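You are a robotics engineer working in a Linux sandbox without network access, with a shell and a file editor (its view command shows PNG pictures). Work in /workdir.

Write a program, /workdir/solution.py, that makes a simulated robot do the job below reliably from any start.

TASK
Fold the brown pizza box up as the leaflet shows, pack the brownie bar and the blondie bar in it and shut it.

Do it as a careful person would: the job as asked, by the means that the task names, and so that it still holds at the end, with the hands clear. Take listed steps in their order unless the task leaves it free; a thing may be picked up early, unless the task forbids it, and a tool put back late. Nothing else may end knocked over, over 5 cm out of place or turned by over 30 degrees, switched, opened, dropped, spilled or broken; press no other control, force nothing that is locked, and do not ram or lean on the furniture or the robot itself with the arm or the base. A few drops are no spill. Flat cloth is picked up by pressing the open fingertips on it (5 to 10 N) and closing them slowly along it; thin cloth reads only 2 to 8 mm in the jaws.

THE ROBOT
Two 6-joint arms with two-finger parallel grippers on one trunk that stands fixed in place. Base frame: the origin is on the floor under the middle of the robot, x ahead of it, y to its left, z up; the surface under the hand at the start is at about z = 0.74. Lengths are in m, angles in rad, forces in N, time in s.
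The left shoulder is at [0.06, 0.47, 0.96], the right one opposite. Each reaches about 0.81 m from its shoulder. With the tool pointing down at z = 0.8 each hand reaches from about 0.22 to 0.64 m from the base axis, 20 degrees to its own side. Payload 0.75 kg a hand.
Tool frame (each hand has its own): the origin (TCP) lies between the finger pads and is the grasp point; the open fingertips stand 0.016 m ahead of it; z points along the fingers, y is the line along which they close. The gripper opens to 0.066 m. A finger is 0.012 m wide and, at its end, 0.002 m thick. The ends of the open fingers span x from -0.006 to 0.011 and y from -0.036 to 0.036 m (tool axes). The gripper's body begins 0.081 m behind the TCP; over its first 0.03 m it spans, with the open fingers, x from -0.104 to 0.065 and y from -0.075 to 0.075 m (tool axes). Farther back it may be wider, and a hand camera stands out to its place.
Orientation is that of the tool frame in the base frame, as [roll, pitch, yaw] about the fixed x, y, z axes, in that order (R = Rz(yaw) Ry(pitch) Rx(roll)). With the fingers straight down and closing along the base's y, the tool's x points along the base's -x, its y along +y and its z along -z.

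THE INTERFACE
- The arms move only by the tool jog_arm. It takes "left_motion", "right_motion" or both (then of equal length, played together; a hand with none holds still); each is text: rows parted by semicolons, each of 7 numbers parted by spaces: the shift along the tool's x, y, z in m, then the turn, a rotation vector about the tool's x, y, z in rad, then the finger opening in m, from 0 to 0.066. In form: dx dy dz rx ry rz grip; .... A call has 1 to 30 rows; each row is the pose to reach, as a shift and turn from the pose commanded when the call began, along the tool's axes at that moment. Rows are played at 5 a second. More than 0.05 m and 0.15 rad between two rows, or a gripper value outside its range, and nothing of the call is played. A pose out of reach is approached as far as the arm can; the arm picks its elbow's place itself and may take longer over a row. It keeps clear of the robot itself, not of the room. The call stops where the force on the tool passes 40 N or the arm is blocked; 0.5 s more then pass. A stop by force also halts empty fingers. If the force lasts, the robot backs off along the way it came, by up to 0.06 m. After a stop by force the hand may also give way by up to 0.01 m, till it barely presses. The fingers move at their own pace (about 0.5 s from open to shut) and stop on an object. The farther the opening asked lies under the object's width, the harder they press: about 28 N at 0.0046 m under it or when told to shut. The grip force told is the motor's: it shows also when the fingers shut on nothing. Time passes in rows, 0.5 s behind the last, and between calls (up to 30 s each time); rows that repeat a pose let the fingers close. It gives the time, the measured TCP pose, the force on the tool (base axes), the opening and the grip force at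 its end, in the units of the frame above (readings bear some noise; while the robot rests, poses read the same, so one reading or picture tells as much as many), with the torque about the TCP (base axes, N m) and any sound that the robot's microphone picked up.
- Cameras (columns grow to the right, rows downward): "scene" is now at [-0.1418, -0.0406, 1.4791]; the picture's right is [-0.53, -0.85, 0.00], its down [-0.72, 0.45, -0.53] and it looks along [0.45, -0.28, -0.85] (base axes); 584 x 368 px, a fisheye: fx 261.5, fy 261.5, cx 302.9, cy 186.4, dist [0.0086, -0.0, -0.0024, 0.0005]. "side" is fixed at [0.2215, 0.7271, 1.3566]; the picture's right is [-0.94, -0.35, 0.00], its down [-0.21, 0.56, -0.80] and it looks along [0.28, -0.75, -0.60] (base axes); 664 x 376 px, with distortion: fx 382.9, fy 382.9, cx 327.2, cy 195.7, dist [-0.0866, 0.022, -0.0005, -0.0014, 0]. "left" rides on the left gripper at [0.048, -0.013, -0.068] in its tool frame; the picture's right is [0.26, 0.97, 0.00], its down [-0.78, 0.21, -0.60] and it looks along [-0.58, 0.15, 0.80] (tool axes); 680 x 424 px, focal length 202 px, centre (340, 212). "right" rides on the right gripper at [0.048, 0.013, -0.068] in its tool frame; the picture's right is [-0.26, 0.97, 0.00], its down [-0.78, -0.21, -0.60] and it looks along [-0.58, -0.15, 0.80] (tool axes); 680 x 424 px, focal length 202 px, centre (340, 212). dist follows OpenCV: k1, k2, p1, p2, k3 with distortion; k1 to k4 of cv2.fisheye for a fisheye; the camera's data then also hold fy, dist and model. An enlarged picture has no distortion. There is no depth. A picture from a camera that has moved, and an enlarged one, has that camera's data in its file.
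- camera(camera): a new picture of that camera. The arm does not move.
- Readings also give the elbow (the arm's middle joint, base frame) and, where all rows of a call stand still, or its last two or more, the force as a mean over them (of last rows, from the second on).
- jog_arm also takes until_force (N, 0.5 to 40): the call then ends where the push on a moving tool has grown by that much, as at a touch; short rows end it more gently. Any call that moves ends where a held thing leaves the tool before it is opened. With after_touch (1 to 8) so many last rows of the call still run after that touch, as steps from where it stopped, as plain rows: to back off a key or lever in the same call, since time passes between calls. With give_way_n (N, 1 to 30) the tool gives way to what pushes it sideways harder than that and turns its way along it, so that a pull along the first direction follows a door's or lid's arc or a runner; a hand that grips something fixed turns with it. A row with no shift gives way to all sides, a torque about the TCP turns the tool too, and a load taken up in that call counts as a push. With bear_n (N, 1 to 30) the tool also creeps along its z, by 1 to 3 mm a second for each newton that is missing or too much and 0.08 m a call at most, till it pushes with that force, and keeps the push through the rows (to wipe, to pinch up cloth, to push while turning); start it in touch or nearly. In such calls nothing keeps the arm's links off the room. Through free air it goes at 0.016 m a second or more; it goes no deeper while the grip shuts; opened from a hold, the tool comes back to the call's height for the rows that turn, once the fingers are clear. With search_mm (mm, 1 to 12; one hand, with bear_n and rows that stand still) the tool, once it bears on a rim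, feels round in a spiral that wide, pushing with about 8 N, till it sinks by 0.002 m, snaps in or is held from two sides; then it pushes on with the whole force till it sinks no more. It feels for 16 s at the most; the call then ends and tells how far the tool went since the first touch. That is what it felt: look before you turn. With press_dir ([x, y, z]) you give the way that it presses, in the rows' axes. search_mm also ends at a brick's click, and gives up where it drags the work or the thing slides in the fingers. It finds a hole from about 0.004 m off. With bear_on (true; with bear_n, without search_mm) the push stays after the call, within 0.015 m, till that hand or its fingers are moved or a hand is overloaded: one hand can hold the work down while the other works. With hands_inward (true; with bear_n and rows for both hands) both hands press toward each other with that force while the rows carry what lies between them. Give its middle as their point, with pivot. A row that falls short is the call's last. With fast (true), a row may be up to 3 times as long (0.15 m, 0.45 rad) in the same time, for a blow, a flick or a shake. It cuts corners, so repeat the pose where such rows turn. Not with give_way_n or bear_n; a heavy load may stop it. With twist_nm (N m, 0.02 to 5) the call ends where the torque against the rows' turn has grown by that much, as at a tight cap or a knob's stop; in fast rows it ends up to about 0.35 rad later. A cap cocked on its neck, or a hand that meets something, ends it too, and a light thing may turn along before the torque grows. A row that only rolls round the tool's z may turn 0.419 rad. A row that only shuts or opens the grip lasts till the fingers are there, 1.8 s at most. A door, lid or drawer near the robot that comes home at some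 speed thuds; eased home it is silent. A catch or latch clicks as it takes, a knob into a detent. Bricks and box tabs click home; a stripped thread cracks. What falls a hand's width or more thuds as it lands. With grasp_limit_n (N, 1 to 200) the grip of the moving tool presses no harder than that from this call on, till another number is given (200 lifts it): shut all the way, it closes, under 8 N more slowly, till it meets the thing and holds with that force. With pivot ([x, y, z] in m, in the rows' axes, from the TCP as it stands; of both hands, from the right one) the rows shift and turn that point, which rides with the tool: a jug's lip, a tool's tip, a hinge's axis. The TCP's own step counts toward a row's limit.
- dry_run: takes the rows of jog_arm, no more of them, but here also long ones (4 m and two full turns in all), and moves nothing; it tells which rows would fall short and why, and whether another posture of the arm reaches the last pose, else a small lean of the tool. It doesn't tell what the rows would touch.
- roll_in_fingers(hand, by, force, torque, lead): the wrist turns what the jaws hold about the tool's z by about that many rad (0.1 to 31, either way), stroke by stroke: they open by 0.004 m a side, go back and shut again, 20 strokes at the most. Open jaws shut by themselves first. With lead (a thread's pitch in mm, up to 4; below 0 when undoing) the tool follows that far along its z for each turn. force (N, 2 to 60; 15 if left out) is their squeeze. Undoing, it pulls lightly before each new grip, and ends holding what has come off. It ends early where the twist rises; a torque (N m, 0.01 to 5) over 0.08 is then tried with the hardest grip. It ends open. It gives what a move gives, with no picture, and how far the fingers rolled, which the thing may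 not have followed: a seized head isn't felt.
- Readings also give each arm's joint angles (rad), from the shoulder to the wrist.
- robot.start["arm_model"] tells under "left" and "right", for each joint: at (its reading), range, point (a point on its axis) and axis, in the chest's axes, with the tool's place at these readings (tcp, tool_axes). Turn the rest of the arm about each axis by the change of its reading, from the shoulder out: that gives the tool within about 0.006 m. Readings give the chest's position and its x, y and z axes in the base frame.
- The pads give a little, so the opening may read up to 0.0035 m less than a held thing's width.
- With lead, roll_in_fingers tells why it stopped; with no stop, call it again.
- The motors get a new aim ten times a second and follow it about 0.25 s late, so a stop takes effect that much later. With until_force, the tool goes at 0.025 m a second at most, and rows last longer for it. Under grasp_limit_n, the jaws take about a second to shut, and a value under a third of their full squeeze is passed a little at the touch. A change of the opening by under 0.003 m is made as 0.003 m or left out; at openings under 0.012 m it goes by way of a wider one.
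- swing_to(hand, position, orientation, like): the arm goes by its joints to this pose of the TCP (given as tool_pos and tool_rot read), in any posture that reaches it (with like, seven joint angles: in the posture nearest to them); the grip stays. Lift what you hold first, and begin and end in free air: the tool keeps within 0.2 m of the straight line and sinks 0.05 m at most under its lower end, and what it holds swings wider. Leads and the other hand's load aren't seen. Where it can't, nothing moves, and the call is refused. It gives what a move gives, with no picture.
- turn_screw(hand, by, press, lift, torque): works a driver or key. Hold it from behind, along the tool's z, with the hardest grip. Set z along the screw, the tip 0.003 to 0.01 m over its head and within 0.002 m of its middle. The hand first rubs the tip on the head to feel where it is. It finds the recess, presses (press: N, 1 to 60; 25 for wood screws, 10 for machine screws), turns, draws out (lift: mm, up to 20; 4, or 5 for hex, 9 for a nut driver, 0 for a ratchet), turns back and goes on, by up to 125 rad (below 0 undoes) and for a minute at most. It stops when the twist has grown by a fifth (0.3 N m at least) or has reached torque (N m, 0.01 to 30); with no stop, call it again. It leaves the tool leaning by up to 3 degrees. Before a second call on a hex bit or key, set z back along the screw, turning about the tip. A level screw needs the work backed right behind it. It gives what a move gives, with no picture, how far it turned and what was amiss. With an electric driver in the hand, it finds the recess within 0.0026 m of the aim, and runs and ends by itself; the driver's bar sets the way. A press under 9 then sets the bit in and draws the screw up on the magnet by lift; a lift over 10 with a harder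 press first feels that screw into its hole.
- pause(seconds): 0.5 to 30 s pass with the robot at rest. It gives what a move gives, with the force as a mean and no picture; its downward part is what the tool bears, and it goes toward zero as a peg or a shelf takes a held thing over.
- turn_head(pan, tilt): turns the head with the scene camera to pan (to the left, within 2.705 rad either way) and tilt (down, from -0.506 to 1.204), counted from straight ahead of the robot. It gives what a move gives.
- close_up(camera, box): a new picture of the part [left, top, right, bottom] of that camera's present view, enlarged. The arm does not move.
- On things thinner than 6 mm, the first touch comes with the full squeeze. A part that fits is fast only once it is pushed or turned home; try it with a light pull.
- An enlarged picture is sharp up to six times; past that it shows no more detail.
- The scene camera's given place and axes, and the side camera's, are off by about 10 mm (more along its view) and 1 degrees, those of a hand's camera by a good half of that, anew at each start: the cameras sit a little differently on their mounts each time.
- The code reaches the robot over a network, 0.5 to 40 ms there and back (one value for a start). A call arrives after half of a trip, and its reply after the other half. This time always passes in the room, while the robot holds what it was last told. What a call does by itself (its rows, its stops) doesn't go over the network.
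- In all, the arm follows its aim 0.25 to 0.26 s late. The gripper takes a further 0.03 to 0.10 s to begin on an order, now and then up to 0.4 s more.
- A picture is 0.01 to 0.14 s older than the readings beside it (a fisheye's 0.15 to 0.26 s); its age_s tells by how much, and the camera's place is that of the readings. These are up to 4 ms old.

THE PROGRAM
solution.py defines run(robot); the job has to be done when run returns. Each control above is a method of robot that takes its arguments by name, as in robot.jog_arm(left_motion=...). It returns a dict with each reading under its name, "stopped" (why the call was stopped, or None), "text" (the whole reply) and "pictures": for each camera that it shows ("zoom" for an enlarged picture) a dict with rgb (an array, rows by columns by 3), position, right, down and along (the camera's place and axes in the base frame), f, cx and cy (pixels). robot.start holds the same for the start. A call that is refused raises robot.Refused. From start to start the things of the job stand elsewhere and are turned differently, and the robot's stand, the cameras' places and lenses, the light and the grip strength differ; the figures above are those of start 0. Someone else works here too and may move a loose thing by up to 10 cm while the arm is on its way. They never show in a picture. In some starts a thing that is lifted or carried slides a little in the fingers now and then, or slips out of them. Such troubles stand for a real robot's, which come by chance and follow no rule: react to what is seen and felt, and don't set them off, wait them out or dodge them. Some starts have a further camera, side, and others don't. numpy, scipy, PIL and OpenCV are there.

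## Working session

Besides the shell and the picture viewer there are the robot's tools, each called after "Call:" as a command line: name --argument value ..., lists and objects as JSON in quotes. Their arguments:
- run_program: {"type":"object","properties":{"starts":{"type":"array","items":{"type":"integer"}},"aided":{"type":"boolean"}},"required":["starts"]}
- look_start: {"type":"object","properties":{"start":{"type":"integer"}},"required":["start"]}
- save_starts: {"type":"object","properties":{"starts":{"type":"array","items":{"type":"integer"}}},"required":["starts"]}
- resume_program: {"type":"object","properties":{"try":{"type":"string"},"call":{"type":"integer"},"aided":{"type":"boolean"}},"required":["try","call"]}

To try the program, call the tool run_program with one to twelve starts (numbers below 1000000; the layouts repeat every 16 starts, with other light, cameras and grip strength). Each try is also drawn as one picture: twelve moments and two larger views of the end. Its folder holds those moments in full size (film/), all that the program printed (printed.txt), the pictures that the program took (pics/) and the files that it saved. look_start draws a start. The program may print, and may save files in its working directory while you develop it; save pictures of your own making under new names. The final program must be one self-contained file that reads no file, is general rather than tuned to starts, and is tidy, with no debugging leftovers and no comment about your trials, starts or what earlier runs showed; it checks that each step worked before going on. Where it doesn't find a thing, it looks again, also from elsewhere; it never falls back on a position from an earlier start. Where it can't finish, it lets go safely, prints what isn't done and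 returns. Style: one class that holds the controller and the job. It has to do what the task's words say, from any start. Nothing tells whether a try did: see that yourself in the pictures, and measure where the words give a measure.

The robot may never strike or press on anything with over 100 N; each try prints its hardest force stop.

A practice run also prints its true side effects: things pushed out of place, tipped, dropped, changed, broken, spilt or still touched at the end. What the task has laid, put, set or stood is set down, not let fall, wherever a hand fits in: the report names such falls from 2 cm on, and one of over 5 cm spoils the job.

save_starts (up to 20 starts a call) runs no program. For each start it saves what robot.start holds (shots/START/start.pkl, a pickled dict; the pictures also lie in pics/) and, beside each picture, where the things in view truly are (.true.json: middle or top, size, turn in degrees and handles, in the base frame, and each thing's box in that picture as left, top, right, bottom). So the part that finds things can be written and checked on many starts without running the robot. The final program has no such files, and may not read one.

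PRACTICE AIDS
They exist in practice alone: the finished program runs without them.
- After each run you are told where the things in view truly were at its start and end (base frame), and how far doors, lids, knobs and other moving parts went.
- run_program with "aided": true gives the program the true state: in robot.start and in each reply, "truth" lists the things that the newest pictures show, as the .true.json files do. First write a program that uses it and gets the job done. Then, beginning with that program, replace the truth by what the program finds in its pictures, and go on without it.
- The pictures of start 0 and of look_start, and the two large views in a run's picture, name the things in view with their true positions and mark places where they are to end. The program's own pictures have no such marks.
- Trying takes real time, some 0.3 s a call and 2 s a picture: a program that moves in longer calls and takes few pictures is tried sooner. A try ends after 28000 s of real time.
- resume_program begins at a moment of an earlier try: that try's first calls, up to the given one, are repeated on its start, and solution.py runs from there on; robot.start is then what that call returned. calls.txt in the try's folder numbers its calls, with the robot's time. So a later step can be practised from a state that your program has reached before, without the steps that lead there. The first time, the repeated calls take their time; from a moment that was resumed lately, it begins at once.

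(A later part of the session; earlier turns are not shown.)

```bash
cd /workdir && ls && wc -l job.py dev.py solution.py mock.py
```

```text
__pycache__
dev.py
ev.py
fing.py
flat0.py
geo.py
job.py
kin0.py
lib0.py
lib1.py
mock.py
mont.py
pics
runs
shots
show.py
solution.py
srch.py
start0
t1.py
t10.py
t11.py
t12.py
t2.py
t3.py
t4.py
t5.py
t6.py
t7.py
t8.py
t9.py
tile.py
tmp
top.py
vis.py
 1223 job.py
   91 dev.py
   20 solution.py
   54 mock.py
 1388 total
```

```bash
cd /workdir && sed -n 1,620p job.py
```

```text
"""Folds a flat pizza box, packs two bars into it and shuts it.

Lengths are in mm and fold angles in degrees. The box's frame has its origin under the middle of
the floor panel, u across the blank (away from the robot), v toward the lid and z up.
"""
import itertools
from types import SimpleNamespace

import cv2
import numpy as np
from scipy.ndimage import gaussian_filter1d, map_coordinates
from scipy.optimize import least_squares
from scipy.spatial.transform import Rotation

U, V, Z = np.eye(3)
NONE = np.zeros(3)
TABLE = 740.0

# The arms: joint ranges, and how the soft joints sag, stick and yield.
JOINT_LOW = np.array([-3.05, -1.81, 0.33, -3.05, -1.83, -3.05])
JOINT_HIGH = np.array([3.05, 1.22, 3.1, 3.05, 2.2, 3.05])
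JOINT_SAG = np.array([0, 17, 11, 0, 2, 0]) * 1e-3
JOINT_STICK = np.array([6, 14, 8, 5, 5, 6]) * 1e-3
JOINT_STIFFNESS = np.array([75.0, 250, 240, 70, 90, 30])
FLANGE = np.array([[0.0, 0, 1], [0, 1, 0], [-1, 0, 0]])
OPEN = 66.0
TIP = np.array([1.5, 0, 16])
UPRIGHT = np.array([0, 0, 0, 0, 1.5, 0])
HAND = np.array([(x, y * side, z) for x, y, z in ((66, 28, -64), (66, 28, -100), (35, 75, -81), (-104, 22, -81)) for side in (-1, 1)])
PLATE = (180, 833)

# The blank: panel -> (parent, outline). The outline's first and last corners lie on its hinge.
CARD = 1.8
PANELS = {
    'floor': (None, [(-91, -94.6), (91, -94.6), (91, 94.6), (-91, 94.6)]),
    'front': ('floor', [(-91, -94.6), (-91, -146.6), (91, -146.6), (91, -94.6)]),
    'top': ('front', [(-88.5, -146.6), (-88.5, -151.3), (88.5, -151.3), (88.5, -146.6)]),
    'inner': ('top', [(-88.5, -151.3), (-85.5, -202.3), (-67, -202.3), (-66, -204.5), (-33, -204.5),
                      (-32, -202.3), (32, -202.3), (33, -204.5), (66, -204.5), (67, -202.3),
                      (85.5, -202.3), (88.5, -151.3)]),
    'back': ('floor', [(91, 94.6), (91, 146.7), (-91, 146.7), (-91, 94.6)]),
    'lid': ('back', [(87.6, 146.7), (87.6, 329.3), (-87.6, 329.3), (-87.6, 146.7)]),
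    'flap': ('lid', [(83.5, 329.3), (71.5, 374.3), (-71.5, 374.3), (-83.5, 329.3)]),
    'far side': ('floor', [(91, -92.1), (143, -92.1), (143, 92.1), (91, 92.1)]),
    'far front ear': ('far side', [(93, -92.1), (93, -152.5), (131.5, -152.5), (141.5, -133), (141.5, -92.1)]),
    'far back ear': ('far side', [(141.5, 92.1), (141.5, 130), (131.5, 149), (93, 149), (93, 92.1)]),
    'far wing': ('lid', [(87.6, 151.5), (96, 153), (106, 159.5), (114, 168), (122, 181), (132.5, 201),
                         (132.5, 307.3), (87.6, 325)]),
}
PANELS.update({name.replace('far', 'near'): (parent.replace('far', 'near'), [(-u, v) for u, v in outline[::-1]])
               for name, (parent, outline) in PANELS.items() if 'far' in name})
SLOTS = [np.array([(31.5 * k, -89), (68.5 * k, -92.5)]) for k in (-1, 1)]
SIDES = {'near': -1, 'far': 1}
WORK = np.array([400.0, 0, 0])
BAR = np.array([121.0, 51, 20])
BARS = ('brownie', 'blondie')


class Unfinished(Exception):
    """A step of the job could not be done."""


def sin(degrees):
    return np.sin(np.radians(degrees))


def cos(degrees):
    return np.cos(np.radians(degrees))


def unit(vector):
    return vector / np.linalg.norm(vector, axis=-1, keepdims=True)


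def dot(first, second):
    return np.sum(first * second, -1)


def spin(vector):
    """The rotation matrix of a rotation vector."""
    return cv2.Rodrigues(np.asarray(vector, float))[0]


def turn(axis, degrees):
    return spin(axis * np.radians(degrees))


def spin_of(matrix):
    return Rotation.from_matrix(matrix).as_rotvec()


def tool_axes(fingers, closing):
    """The tool's axes with the fingers along one direction, closing as nearly as may be along another."""
    z = unit(np.asarray(fingers, float))
    y = unit(closing - z * (z @ closing))
    return np.column_stack([np.cross(y, z), y, z])


def forward(joints, sign):
    """The TCP, the tool's axes and the TCP's Jacobian (m per rad) of the arm on that side."""
    point, axes, hinges = np.array([60, 470.0 * sign, 960]), np.eye(3), []
    links = ((-sign * Z, NONE), (V, (60, 0, 300)), (V, (300, 0, 0)), (-sign * U, NONE), (V, NONE),
             (-sign * U, (199.7, 0, 0)))
    for angle, (axis, link) in zip(joints - [0, 0, np.pi / 2, 0, 0, 0], links):
        hinges.append((axes @ axis, point))
        axes = axes @ spin(axis * angle)
        point = point + axes @ link
    directions, places = np.array(hinges).transpose(1, 0, 2)
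    return point, axes @ FLANGE, np.cross(directions, point - places).T / 1000


def inverse(point, axes, sign, near):
    """The joint angles, nearest to the given ones, that put the tool there."""
    wrist = point - axes[:, 2] * 199.7 - [60, 470 * sign, 960]
    upper, kink = np.hypot(60, 300), np.arctan2(60, 300)
    reach = np.clip(np.linalg.norm(wrist), 50, upper + 299.99)
    waist = -sign * np.arctan2(wrist[1], wrist[0])
    shoulder = np.arccos(unit(wrist)[2]) - np.arccos((upper ** 2 + reach ** 2 - 9e4) / (2 * upper * reach)) - kink
    elbow = np.pi - np.arccos((upper ** 2 + 9e4 - reach ** 2) / (600 * upper)) + kink
    rest = (spin(-sign * waist * Z) @ spin((shoulder + elbow - np.pi / 2) * V)).T @ axes @ FLANGE.T
    postures = [np.array([waist, shoulder, elbow, -sign * np.arctan2(k * rest[1, 0], -k * rest[2, 0]),
                          k * np.arccos(np.clip(rest[0, 0], -1, 1)), -sign * np.arctan2(k * rest[0, 1], k * rest[0, 2])])
                for k in (1, -1)]
    return min(postures, key=lambda joints: abs(joints - near).sum())


def project(view, points):
    """Pixel places of points given in the base frame; NaN behind the camera."""
    x, y, z = np.moveaxis((points - view.place) @ view.axes, -1, 0)
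    z = np.where(z > 5, z, np.nan)
    x, y = x / z, y / z
    if view.fisheye is not None:
        radius = np.hypot(x, y) + 1e-9
        angle = np.arctan(radius)
        scale = angle * np.polyval([*view.fisheye[::-1], 1], angle ** 2) / radius
        x, y = x * scale, y * scale
    return np.stack([x, y], -1) * view.focal + view.centre


def sample(image, pixels):
    """A one-channel picture's values at pixel places; 0 outside it."""
    pixels = np.nan_to_num(pixels, nan=-9.0) - 0.5
    return map_coordinates(image, [pixels[..., 1], pixels[..., 0]], order=1)


def panel_poses(box, angles):
    """The rotations and the shifts that carry the panels from the flat blank to the base frame."""
    poses = {'floor': (turn(Z, box[2]), np.array([box[0], box[1], TABLE]))}
    for name, (parent, outline) in PANELS.items():
        if parent:
            first, last = (np.array([*outline[k], CARD / 2]) for k in (0, -1))
            fold = turn(unit(first - last), angles.get(name, 0))
            axes, shift = poses[parent]
            poses[name] = axes @ fold, axes @ (first - fold @ first) + shift
    return [np.array(part) for part in zip(*poses.values())]


def blank_map():
    """The number of the panel at each place of the flat blank, at half a mm a cell; 0 beside it."""
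    cells = np.zeros((1600, 800), np.uint8)
    for number, (_, outline) in enumerate(PANELS.values(), 1):
        cv2.fillPoly(cells, [np.int32((np.array(outline) + (200, 400)) * 32 - 8)], number, shift=4)
    return cells


def blank_edges():
    """Points along the blank's cuts and creases: panel number, place, direction and whether a crease."""
    rows = []
    for number, (name, (parent, outline)) in enumerate(PANELS.items()):
        hinges = [np.array([line[0], line[-1]]) for owner, line in PANELS.values() if owner == name] + SLOTS
        corners = np.array(outline, float)
        for k, (first, last) in enumerate(zip(corners, np.roll(corners, -1, 0))):
            count = int(np.linalg.norm(last - first) / 5)
            for part in (np.arange(count) + 1) / (count + 1):
                place = first + (last - first) * part
                if not any((place > hinge.min(0) - 3).all() and (place < hinge.max(0) + 3).all() for hinge in hinges):
                    rows.append((number, *place, CARD / 2, *unit(last - first), 0, parent and k == len(corners) - 1))
    rows = np.array(rows, float)
    return SimpleNamespace(panel=rows[:, 0].astype(int), place=rows[:, 1:4], along=rows[:, 4:7], crease=rows[:, 7] > 0)


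BLANK, EDGES = blank_map(), blank_edges()
PARENTS = np.array([list(PANELS).index(parent or name) for name, (parent, _) in PANELS.items()])


def blank_panel(places):
    """The panel's number (from 1) at places of the flat blank."""
    cells = np.clip(np.nan_to_num((places[..., :2] + (200, 400)) * 2), 0, (799, 1599)).astype(int)
    return BLANK[cells[..., 1], cells[..., 0]]


def first_panel(poses, eye, points):
    """Which panel the rays from the eye through points meet first (-1: none), and how far behind them."""
    rays, lengths = unit(points - eye), np.linalg.norm(points - eye, axis=-1)
    panel, depth = np.full(len(points), -1), np.full(len(points), np.inf)
    for number, (axes, shift) in enumerate(zip(*poses)):
        start, ways = (eye - shift) @ axes, rays @ axes
        far = (CARD / 2 - start[2]) / np.where(abs(ways[:, 2]) > 1e-6, ways[:, 2], 1e-6)
        hit = (far > 0) & (far < depth) & (blank_panel(start + ways * far[:, None]) == number + 1)
        panel[hit], depth[hit] = number, far[hit]
    return panel, depth - lengths


def peaks(scores, offsets, floor):
    """For each row of scores, where its best lies and whether that is a clear inner peak."""
    best = scores.argmax(1)
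    return offsets[best], (scores.max(1) > floor) & (best > 0) & (best < len(offsets) - 1)


def across(pixels, ahead, seen):
    """The distances of seen places from the lines through pixels and the pixels ahead of them."""
    way, gap = unit(ahead - pixels), seen - pixels
    return np.nan_to_num(gap[:, 0] * way[:, 1] - gap[:, 1] * way[:, 0])


class PizzaBoxPacker:
    """Drives both arms through the whole job."""

    def __init__(self, robot):
        self.robot = robot
        self.reading = robot.start
        self.box = np.zeros(3)
        self.angles = {name: 0.0 for name in PANELS if name != 'floor'}
        self.left, self.right = self.arms = [self.new_arm('left', 1), self.new_arm('right', -1)]

    # ------------------------------------------------------------------ arms

    def new_arm(self, name, sign):
        arm = SimpleNamespace(name=name, sign=sign, offsets=np.zeros(6), mount=np.zeros(6), way=np.zeros(6),
                              force=NONE, grip=1000 * self.reading[name + '_grip_width'], rows=[])
        arm.aim = self.joints(arm)
        arm.sent = arm.aim - JOINT_SAG
        return arm

    def other(self, arm):
        return self.left if arm is self.right else self.right

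    def call(self, control, **arguments):
        reply = getattr(self.robot, control)(**arguments)
        if 'left_tool_pos' in reply:
            self.reading = reply
        return reply

    def joints(self, arm):
        """The joint angles as read, refined by the finer reading of the tool's pose."""
        axes = Rotation.from_euler('xyz', self.reading[arm.name + '_tool_rot']).as_matrix()
        coarse = np.delete(self.reading[arm.name + '_joint angles'], 2)
        return inverse(1000 * np.array(self.reading[arm.name + '_tool_pos']), axes, arm.sign, coarse)

    def box_frame(self, box=None):
        x, y, yaw = self.box if box is None else box
        return np.array([x, y, TABLE]), turn(Z, yaw)

    def pose(self, arm, tip=NONE, joints=None):
        """Where a point of the tool is, and the tool's axes, in the box's frame."""
        point, axes, _ = forward((self.joints(arm) if joints is None else joints) + arm.offsets, arm.sign)
        origin, frame = self.box_frame()
        return (point + axes @ tip - origin) @ frame, frame.T @ axes

    def solve(self, arm, point, axes, near=None):
        origin, frame = self.box_frame()
        near = arm.aim if near is None else near
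        joints = inverse(origin + frame @ point, frame @ axes, arm.sign, near + arm.offsets) - arm.offsets
        if (joints < JOINT_LOW).any() or (joints > JOINT_HIGH).any():
            raise Unfinished(f'a pose is out of reach {arm.name} {point} {joints}')
        return joints

    def queue(self, arm, joints, grip, force):
        """Adds a row whose command makes up for the joints' sag and friction and adds a push."""
        arm.way = np.clip(arm.way + (joints - arm.aim) / 0.002, -1, 1)
        arm.aim, arm.grip, arm.force = joints, grip, force
        torque = forward(joints, arm.sign)[2].T @ self.box_frame()[1] @ force
        last = arm.rows[-1][0] if arm.rows else arm.sent
        command = joints - JOINT_SAG + JOINT_STICK * arm.way + torque / JOINT_STIFFNESS
        (start, start_axes, _), (end, end_axes, _) = forward(last, arm.sign), forward(command, arm.sign)
        rows = 1 + int(max(np.linalg.norm(end - start) / 44, np.linalg.norm(spin_of(start_axes.T @ end_axes)) / 0.146))
        arm.rows += [(row, grip) for row in np.linspace(last, command, rows + 1)[1:]]

    def line(self, arm, point=None, axes=None, tip=TIP, grip=None, force=NONE, step=20.0, rows=1):
        """Queues a straight move of a point of the tool; what is left out stays as it is."""
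        start, start_axes = self.pose(arm, tip, arm.aim)
        start_grip, start_force = arm.grip, arm.force
        shift = NONE if point is None else point - start
        twist = NONE if axes is None else spin_of(start_axes.T @ axes)
        widen = 0 if grip is None else grip - start_grip
        rows = int(np.ceil(max(rows, np.linalg.norm(shift) / step, np.linalg.norm(twist) / 0.12,
                               np.linalg.norm(force - start_force) / 4)))
        for part in np.arange(1, rows + 1) / rows:
            now = start_axes @ spin(twist * part)
            self.queue(arm, self.solve(arm, start + shift * part - now @ tip, now), start_grip + widen * part,
                       start_force + (force - start_force) * part)

    def swing(self, arm, point, axes, tip=TIP, grip=None):
        """Queues a move by the joints through free air."""
        start = arm.aim
        goal = self.solve(arm, point - axes @ tip, axes, near=UPRIGHT)
        places = [forward(start + (goal - start) * part, arm.sign) for part in np.linspace(0, 1, 6)]
        effort = max(max(np.linalg.norm(b[0] - a[0]) / 28, np.linalg.norm(spin_of(a[1].T @ b[1])) / 0.115)
                     for a, b in zip(places, places[1:]))
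        rows = int(5 * effort) + 1
        for part in np.arange(1, rows + 1) / rows:
            self.queue(arm, start + (goal - start) * part, arm.grip if grip is None else grip, NONE)

    def play(self, **options):
        """Plays the queued rows of both arms together; returns whether they ran to their end."""
        while any(arm.rows for arm in self.arms):
            moving = [arm for arm in self.arms if arm.rows]
            count = min(30, max(len(arm.rows) for arm in moving))
            motions = {}
            for arm in moving:
                rows, arm.rows = (arm.rows + arm.rows[-1:] * count)[:count], arm.rows[count:]
                start, start_axes, _ = forward(arm.sent, arm.sign)
< truncated lines 313-368 >
...)[0], point) + 35)
        self.rise(arm, height)
        self.swing(arm, point + Z * max(0, height - point[2]), axes, tip, grip)
        self.line(arm, point, axes, tip)

    def park(self, arm):
        origin, frame = self.box_frame()
        point = (np.array([320, 330 * arm.sign, TABLE + 260]) - origin) @ frame
        self.travel(arm, point, frame.T @ tool_axes(-Z, V), grip=arm.grip, height=130)

    # ---------------------------------------------------------------- seeing

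    def camera_pose(self, arm, joints, offsets, mount):
        """A hand camera's place and its axes (right, down, along) in the base frame."""
        point, axes, _ = forward(joints + offsets, arm.sign)
        place, camera = self.camera_mount(arm, mount)
        return point + axes @ place, axes @ camera

    def camera_mount(self, arm, mount):
        axes = tool_axes((-0.5767, 0.153 * arm.sign, 0.8025), np.array([0.2562 * arm.sign, 0.9666, 0]))
        return (np.array([47.5, -12.6 * arm.sign, -68]) + mount[:3],
                spin(mount[3:]) @ np.column_stack([axes[:, 1], -axes[:, 0], axes[:, 2]]))

    def view(self, picture):
        return SimpleNamespace(
            rgb=picture['rgb'].astype(np.float32), place=1000 * np.array(picture['position']),
            axes=np.column_stack([picture['right'], picture['down'], picture['along']]),
            focal=np.array([picture['f'], picture.get('fy', picture['f'])]),
            centre=np.array([picture['cx'], picture['cy']]),
            fisheye=picture['dist'] if picture.get('model') == 'fisheye' else None)

    def hand_view(self, arm):
        view = self.view(self.call('camera', camera=arm.name)['pictures'][arm.name])
        view.joints = self.joints(arm)
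        view.place, view.axes = self.camera_pose(arm, view.joints, arm.offsets, arm.mount)
        return view

    def match_edges(self, view, box, angles, reach):
        """Finds the box's visible edges in a view, each within so many steps of where it should be.

        A step is a pixel, or 0.9 mm if that is more. An edge shows as a change of colour against the
        table, as a dark groove where it is a flat crease, as a light line where it is cut and faces up,
        and otherwise as a change of shade.
        """
        poses = axes, shifts = panel_poses(box, angles)
        own = axes[EDGES.panel]
        points = np.einsum('nij,nj->ni', own, EDGES.place) + shifts[EDGES.panel]
        along, normal = np.einsum('nij,nj->ni', own, EDGES.along), own[:, :, 2]
        outward, rays = np.cross(along, normal), unit(points - view.place)
        pixel = np.linalg.norm(points - view.place, axis=1) / view.focal[0]
        step = np.maximum(pixel, 0.9)[:, None]
        sideways = unit(np.cross(rays, along))
        sideways *= np.sign(dot(sideways, outward) + 1e-9)[:, None]
        (inner, inner_gap), (outer, outer_gap) = (first_panel(poses, view.place, points + k * sideways * (2.5 * step + 1))
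                                                  for k in (-1, 1))
        faces = axes[:, :, 2] * np.sign(dot(view.place - shifts, axes[:, :, 2]))[:, None]
        level = (outer >= 0) & (dot(faces[outer], faces[EDGES.panel]) > cos(10)) & (abs(outer_gap) < 12)
        joined = EDGES.crease & (outer == PARENTS[EDGES.panel])
        topmost = ~EDGES.crease & (outward[:, 2] > 0.6) & (dot(outward, rays) < -0.6) & (outer_gap > -2)
        topmost &= (inner == EDGES.panel) | (inner_gap > 0) & ((inner >= 0) | (outer < 0))
        usable = topmost | (inner == EDGES.panel) & (joined | (outer_gap > -2) & ~level)
        usable &= np.linalg.norm(np.cross(rays, along), axis=1) > 0.3
        topmost &= outer >= 0
        skin = CARD / 2 * np.where(joined[:, None], unit(faces[EDGES.panel] + faces[outer] + 1e-9),
                                   normal * (np.sign(dot(sideways, normal)) * ~topmost)[:, None])

        offsets = np.arange(-reach - 4, reach + 4.1, 0.5)
        lines = (points + skin)[:, None] + (sideways * step)[:, None] * offsets[:, None]
        pixels = project(view, lines[:, :, None] + along[:, None, None] * np.linspace(-2, 2, 5)[:, None])
        red, blue = (sample(view.rgb[..., k], pixels) + 4 for k in (0, 2))
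        hand = (red < 40) | (red < 135) & (red < 1.15 * blue)
        lit = gaussian_filter1d(1.0 * hand.any(2), 2, axis=1) < 0.02
        light, brown = np.log(red).mean(2), np.log(red / blue).mean(2)

        def slope(profile, width):
            return gaussian_filter1d(profile, width, axis=1, order=1, mode='nearest')

        scores = np.select([kind[:, None] for kind in (outer < 0, topmost, level)],
                           [-16 * slope(brown, 2), -50 * slope(slope(light, 1.5), 1.5), 250 * slope(slope(light, 3), 3)],
                           30 * abs(slope(light, 2))) * lit
        usable &= lit[:, len(offsets) // 2]
        found, clear = peaks(scores[:, 8:-8] * np.exp(-0.5 * (offsets[8:-8] / reach) ** 2), offsets[8:-8], 0.3)
        clear &= usable
        return SimpleNamespace(
            panel=EDGES.panel[clear], along=EDGES.along[clear], scale=(pixel / step[:, 0])[clear],
            expected=np.bincount(EDGES.panel[usable], minlength=len(PANELS)),
            place=(EDGES.place + np.einsum('nji,nj->ni', own, skin))[clear],
            seen=project(view, points + skin + sideways * step * found[:, None])[clear])

    def fit(self, view, box, angles, spreads, reaches):
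        """Fits the box to a view. Spreads tell how far the box, the camera and the named folds may be off."""
        folds = [name for name in spreads if name in PANELS]
        spread = np.array([*spreads['box'], *np.repeat(spreads['camera'], 3), *(spreads[name] for name in folds)])

        def state(change):
            change = change * spread
            moved = SimpleNamespace(**{**vars(view), 'place': view.place + change[3:6],
                                       'axes': spin(np.radians(change[6:9])) @ view.axes})
            return moved, box + change[:3], {**angles, **{
                name: angles[name] + more for name, more in zip(folds, change[9:])}}

        def misses(change):
            moved, *shape = state(change)
            axes, shifts = (part[edges.panel] for part in panel_poses(*shape))
            pixels, ahead = (project(moved, np.einsum('nij,nj->ni', axes, places) + shifts)
                             for places in (edges.place, edges.place + edges.along))
            return across(pixels, ahead, edges.seen) * edges.scale

        change = np.zeros(len(spread))
        for reach in reaches:
            edges = self.match_edges(*state(change), reach)
            for scale in (reach / 2, reach / 4):
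                miss = misses(change)
                weight = 0.5 / (scale * np.sqrt(1 + (miss / scale) ** 2))
                slopes = np.array([(misses(change + step) - miss) * 100 * weight for step in np.eye(len(spread)) / 100])
                doubt = np.linalg.inv(slopes @ slopes.T + np.eye(len(spread)))
                change = change - doubt @ (slopes @ (miss * weight) + change)
        moved, found_box, found_angles = state(change)
        good = np.bincount(edges.panel[abs(misses(change)) < 1.2], minlength=len(PANELS))
        return SimpleNamespace(view=moved, box=found_box, angles=found_angles, good=good, expected=edges.expected,
                               score=good.sum() - 0.25 * edges.expected.sum(),
                               sure=good.sum() > max(50, 0.5 * edges.expected.sum()),
                               doubt=dict(zip(['x', 'y', 'yaw', *range(6), *folds], np.sqrt(np.diag(doubt)) * spread)))

    def from_above(self, view, height, centre, span, cell):
        """A level square of a view, rows along y and columns along x: its places, and how light, how
        yellow and how red they are against the bare table."""
        places = np.dstack(np.meshgrid(*[np.arange(-span, span + 0.1, cell)] * 2)) + centre[:2]
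        pixels = project(view, np.dstack([places, np.full(places.shape[:2], TABLE + height)]))
        white = np.median(view.rgb[view.rgb[..., 2] >= np.percentile(view.rgb[..., 2], 85)], 0)
        red, green, blue = ((sample(view.rgb[..., k], pixels) + 3) / white[k] for k in range(3))
        return SimpleNamespace(places=places, cell=cell, light=red, yellow=np.log(green / blue), red=np.log(red / green))

    def best_cover(self, top, evidence, shape, radius, yaws):
        """The score, and the place and turn, at which a shape covers the evidence best."""
        cells = int(radius / top.cell)
        grid = np.dstack(np.meshgrid(*[np.arange(-cells, cells + 1) * top.cell] * 2))
        padded = cv2.copyMakeBorder(np.float32(evidence), *[cells] * 4, cv2.BORDER_CONSTANT)
        found = []
        for yaw in yaws:
            weights = np.float32(shape(grid @ turn(Z, yaw)[:2, :2]))
            _, score, _, (column, row) = cv2.minMaxLoc(cv2.matchTemplate(padded, weights, cv2.TM_CCORR))
            found.append((score / weights[weights > 0].sum(), *top.places[row, column], yaw))
        score, *place = max(found)
        return score, np.array(place)

    def find_blank(self, view):
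        """The place and turn at which the flat blank best covers what is brown in a view."""
        top = self.from_above(view, 0, WORK, 600, 4)
        evidence = np.clip((top.yellow + top.red - 0.25) * 6, -1, 1) * (top.light > 0.38)
        score, box = self.best_cover(top, evidence, lambda places: blank_panel(places) > 0, 400, range(-90, 91, 2))
        return box if score > 0.3 else None

    def find_bar(self, view, name, centre, span, cell):
        """The place and turn of a bar near a centre in a view, or None."""
        def shape(places):
            beyond = (abs(places) - BAR[:2] / 2).max(-1)
            return np.clip(0.5 - beyond / cell, 0, 1) * 2 - (beyond < 14)

        top = self.from_above(view, BAR[2], centre, span, cell)
        if name == 'brownie':
            evidence = (top.light > 0.12) & (top.light < 0.55) & (top.red > 0.22) & (top.red > top.yellow)
        else:
            evidence = (top.light > 0.5) & (top.yellow > 0.42) & (top.yellow > 1.3 * top.red)
        score, place = self.best_cover(top, evidence, shape, 85, np.arange(-90, 90, cell))
        self.note(f'{name} {score:.2f} {place}')
        return place if score > 0.5 else None

    def finger_outline(self):
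        """Points on the open fingertips' outline in the tool's frame, their directions and their side."""
        rows = []
        for side in (-1, 1):
            near, far = np.array([6.17, OPEN / 2, 16]), np.array([-3.26, OPEN / 2, 16])
            outer, back = np.array([0.206, 0.435, -1]), np.array([-0.377, 0.11, -1])
            for first, last, count in ((near + 2.9 * V + 28 * outer, near + 2.9 * V + 1.5 * outer, 14),
                                       (near - 1.4 * U, far + 1.4 * U, 8), (far + 1.5 * back, far + 40 * back, 14)):
                rows += [(*place * (1, side, 1), *unit(last - first) * (1, side, 1), side)
                         for place in np.linspace(first, last, count)]
        rows = np.array(rows)
        return rows[:, :3], rows[:, 3:6], rows[:, 6:]

    def find_fingers(self, arm, views):
        """Finds the fingertips in a hand's pictures; returns their miss as a function of the camera's mount."""
        places, along, side = self.finger_outline()
        bright = np.minimum(np.max([view.rgb[..., 0] for view in views], 0), 160)

        def outline(mount, shifts=NONE):
            place, axes = self.camera_mount(arm, mount)
            view = SimpleNamespace(**{**vars(views[0]), 'place': place, 'axes': axes})
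            pixels, ahead = project(view, places - shifts), project(view, places + along - shifts)
            return pixels, ahead, unit(ahead - pixels)[..., ::-1] * (-1, 1) * side

        shifts = np.stack(np.meshgrid(*[np.arange(-18, 19, 1.5)] * 3), -1).reshape(-1, 1, 3)
        pixels, _, normals = outline(np.zeros(6), shifts)
        contrast = sample(bright, pixels + 3 * normals) - sample(bright, pixels - 3 * normals)
        mount = np.append(shifts[contrast.sum(1).argmax(), 0], NONE)
        for reach in (5, 3, 2):
            pixels, _, normals = outline(mount)
            offsets = np.arange(-reach - 3, reach + 3.1, 0.25)
            profile = sample(bright, pixels[:, None] + normals[:, None] * offsets[:, None])
            found, clear = peaks(gaussian_filter1d(profile, 3, axis=1, order=1)[:, 12:-12], offsets[12:-12], 3)
            seen = pixels + normals * found[:, None]

            def misses(mount):
                return across(*outline(mount)[:2], seen)[clear]

            mount = least_squares(lambda mount: np.append(misses(mount), mount[3:] * 50), mount, loss='soft_l1',
                                  f_scale=0.4, x_scale='jac').x
        if np.sum(abs(misses(mount)) < 1) < 40:
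            raise Unfinished(f'the {arm.name} camera does not show its fingertips')
        arm.mount = mount
        return misses

    def calibrate(self, sights, fingers):
        """Finds the joints' offsets, the cameras' mounts and the box's place from views of the flat blank."""
        def misses(values):
            origin, frame = self.box_frame(values[24:])
            rows = []
            for arm, (offsets, mount) in zip(self.arms, values[:24].reshape(2, 2, 6)):
                rows += [offsets / 0.035, mount / np.repeat((5, 0.01), 3), fingers[arm.name](mount)]
                for joints, seen_place, seen_axes in sights[arm.name]:
                    place, axes = self.camera_pose(arm, joints, offsets, mount)
                    rows += [(place + 100 * axes[:, 2] - origin - frame @ (seen_place + 100 * seen_axes[:, 2])) / 0.7,
                             spin_of(axes.T @ frame @ seen_axes) / 0.003]
            return np.concatenate(rows)

        start = np.concatenate([part for arm in self.arms for part in (arm.offsets, arm.mount)] + [self.box])
        result = least_squares(misses, start, loss='soft_l1', f_scale=1.5, x_scale='jac', max_nfev=12)
        for arm, (offsets, mount) in zip(self.arms, result.x[:24].reshape(2, 2, 6)):
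            arm.offsets, arm.mount = offsets, mount
        self.box = result.x[24:]
        return result

    def scene_view(self):
        return self.view(self.call('camera', camera='scene')['pictures']['scene'])

    def survey(self):
        for arm in self.arms:
            arm.grip = OPEN
            self.park(arm)
        self.settle(*self.arms, tries=1)
        self.call('turn_head', pan=0.05, tilt=0.95)
        self.call('pause', seconds=0.5)
        self.box = self.find_blank(self.scene_view())

    def sight_blank(self):
        sights, fingers = {}, {}
        for arm in self.arms:
            sights[arm.name], views = [], []
            origin, frame = self.box_frame()
            home = self.homeward(arm)
            centre = (np.array([390, 20, TABLE]) - origin) @ frame
            for back, aside, height, lean, roll in ((40, 0, 190, 0, 0), (90, 50, 130, 15, 40), (30, -60, 120, 15, -40),
```

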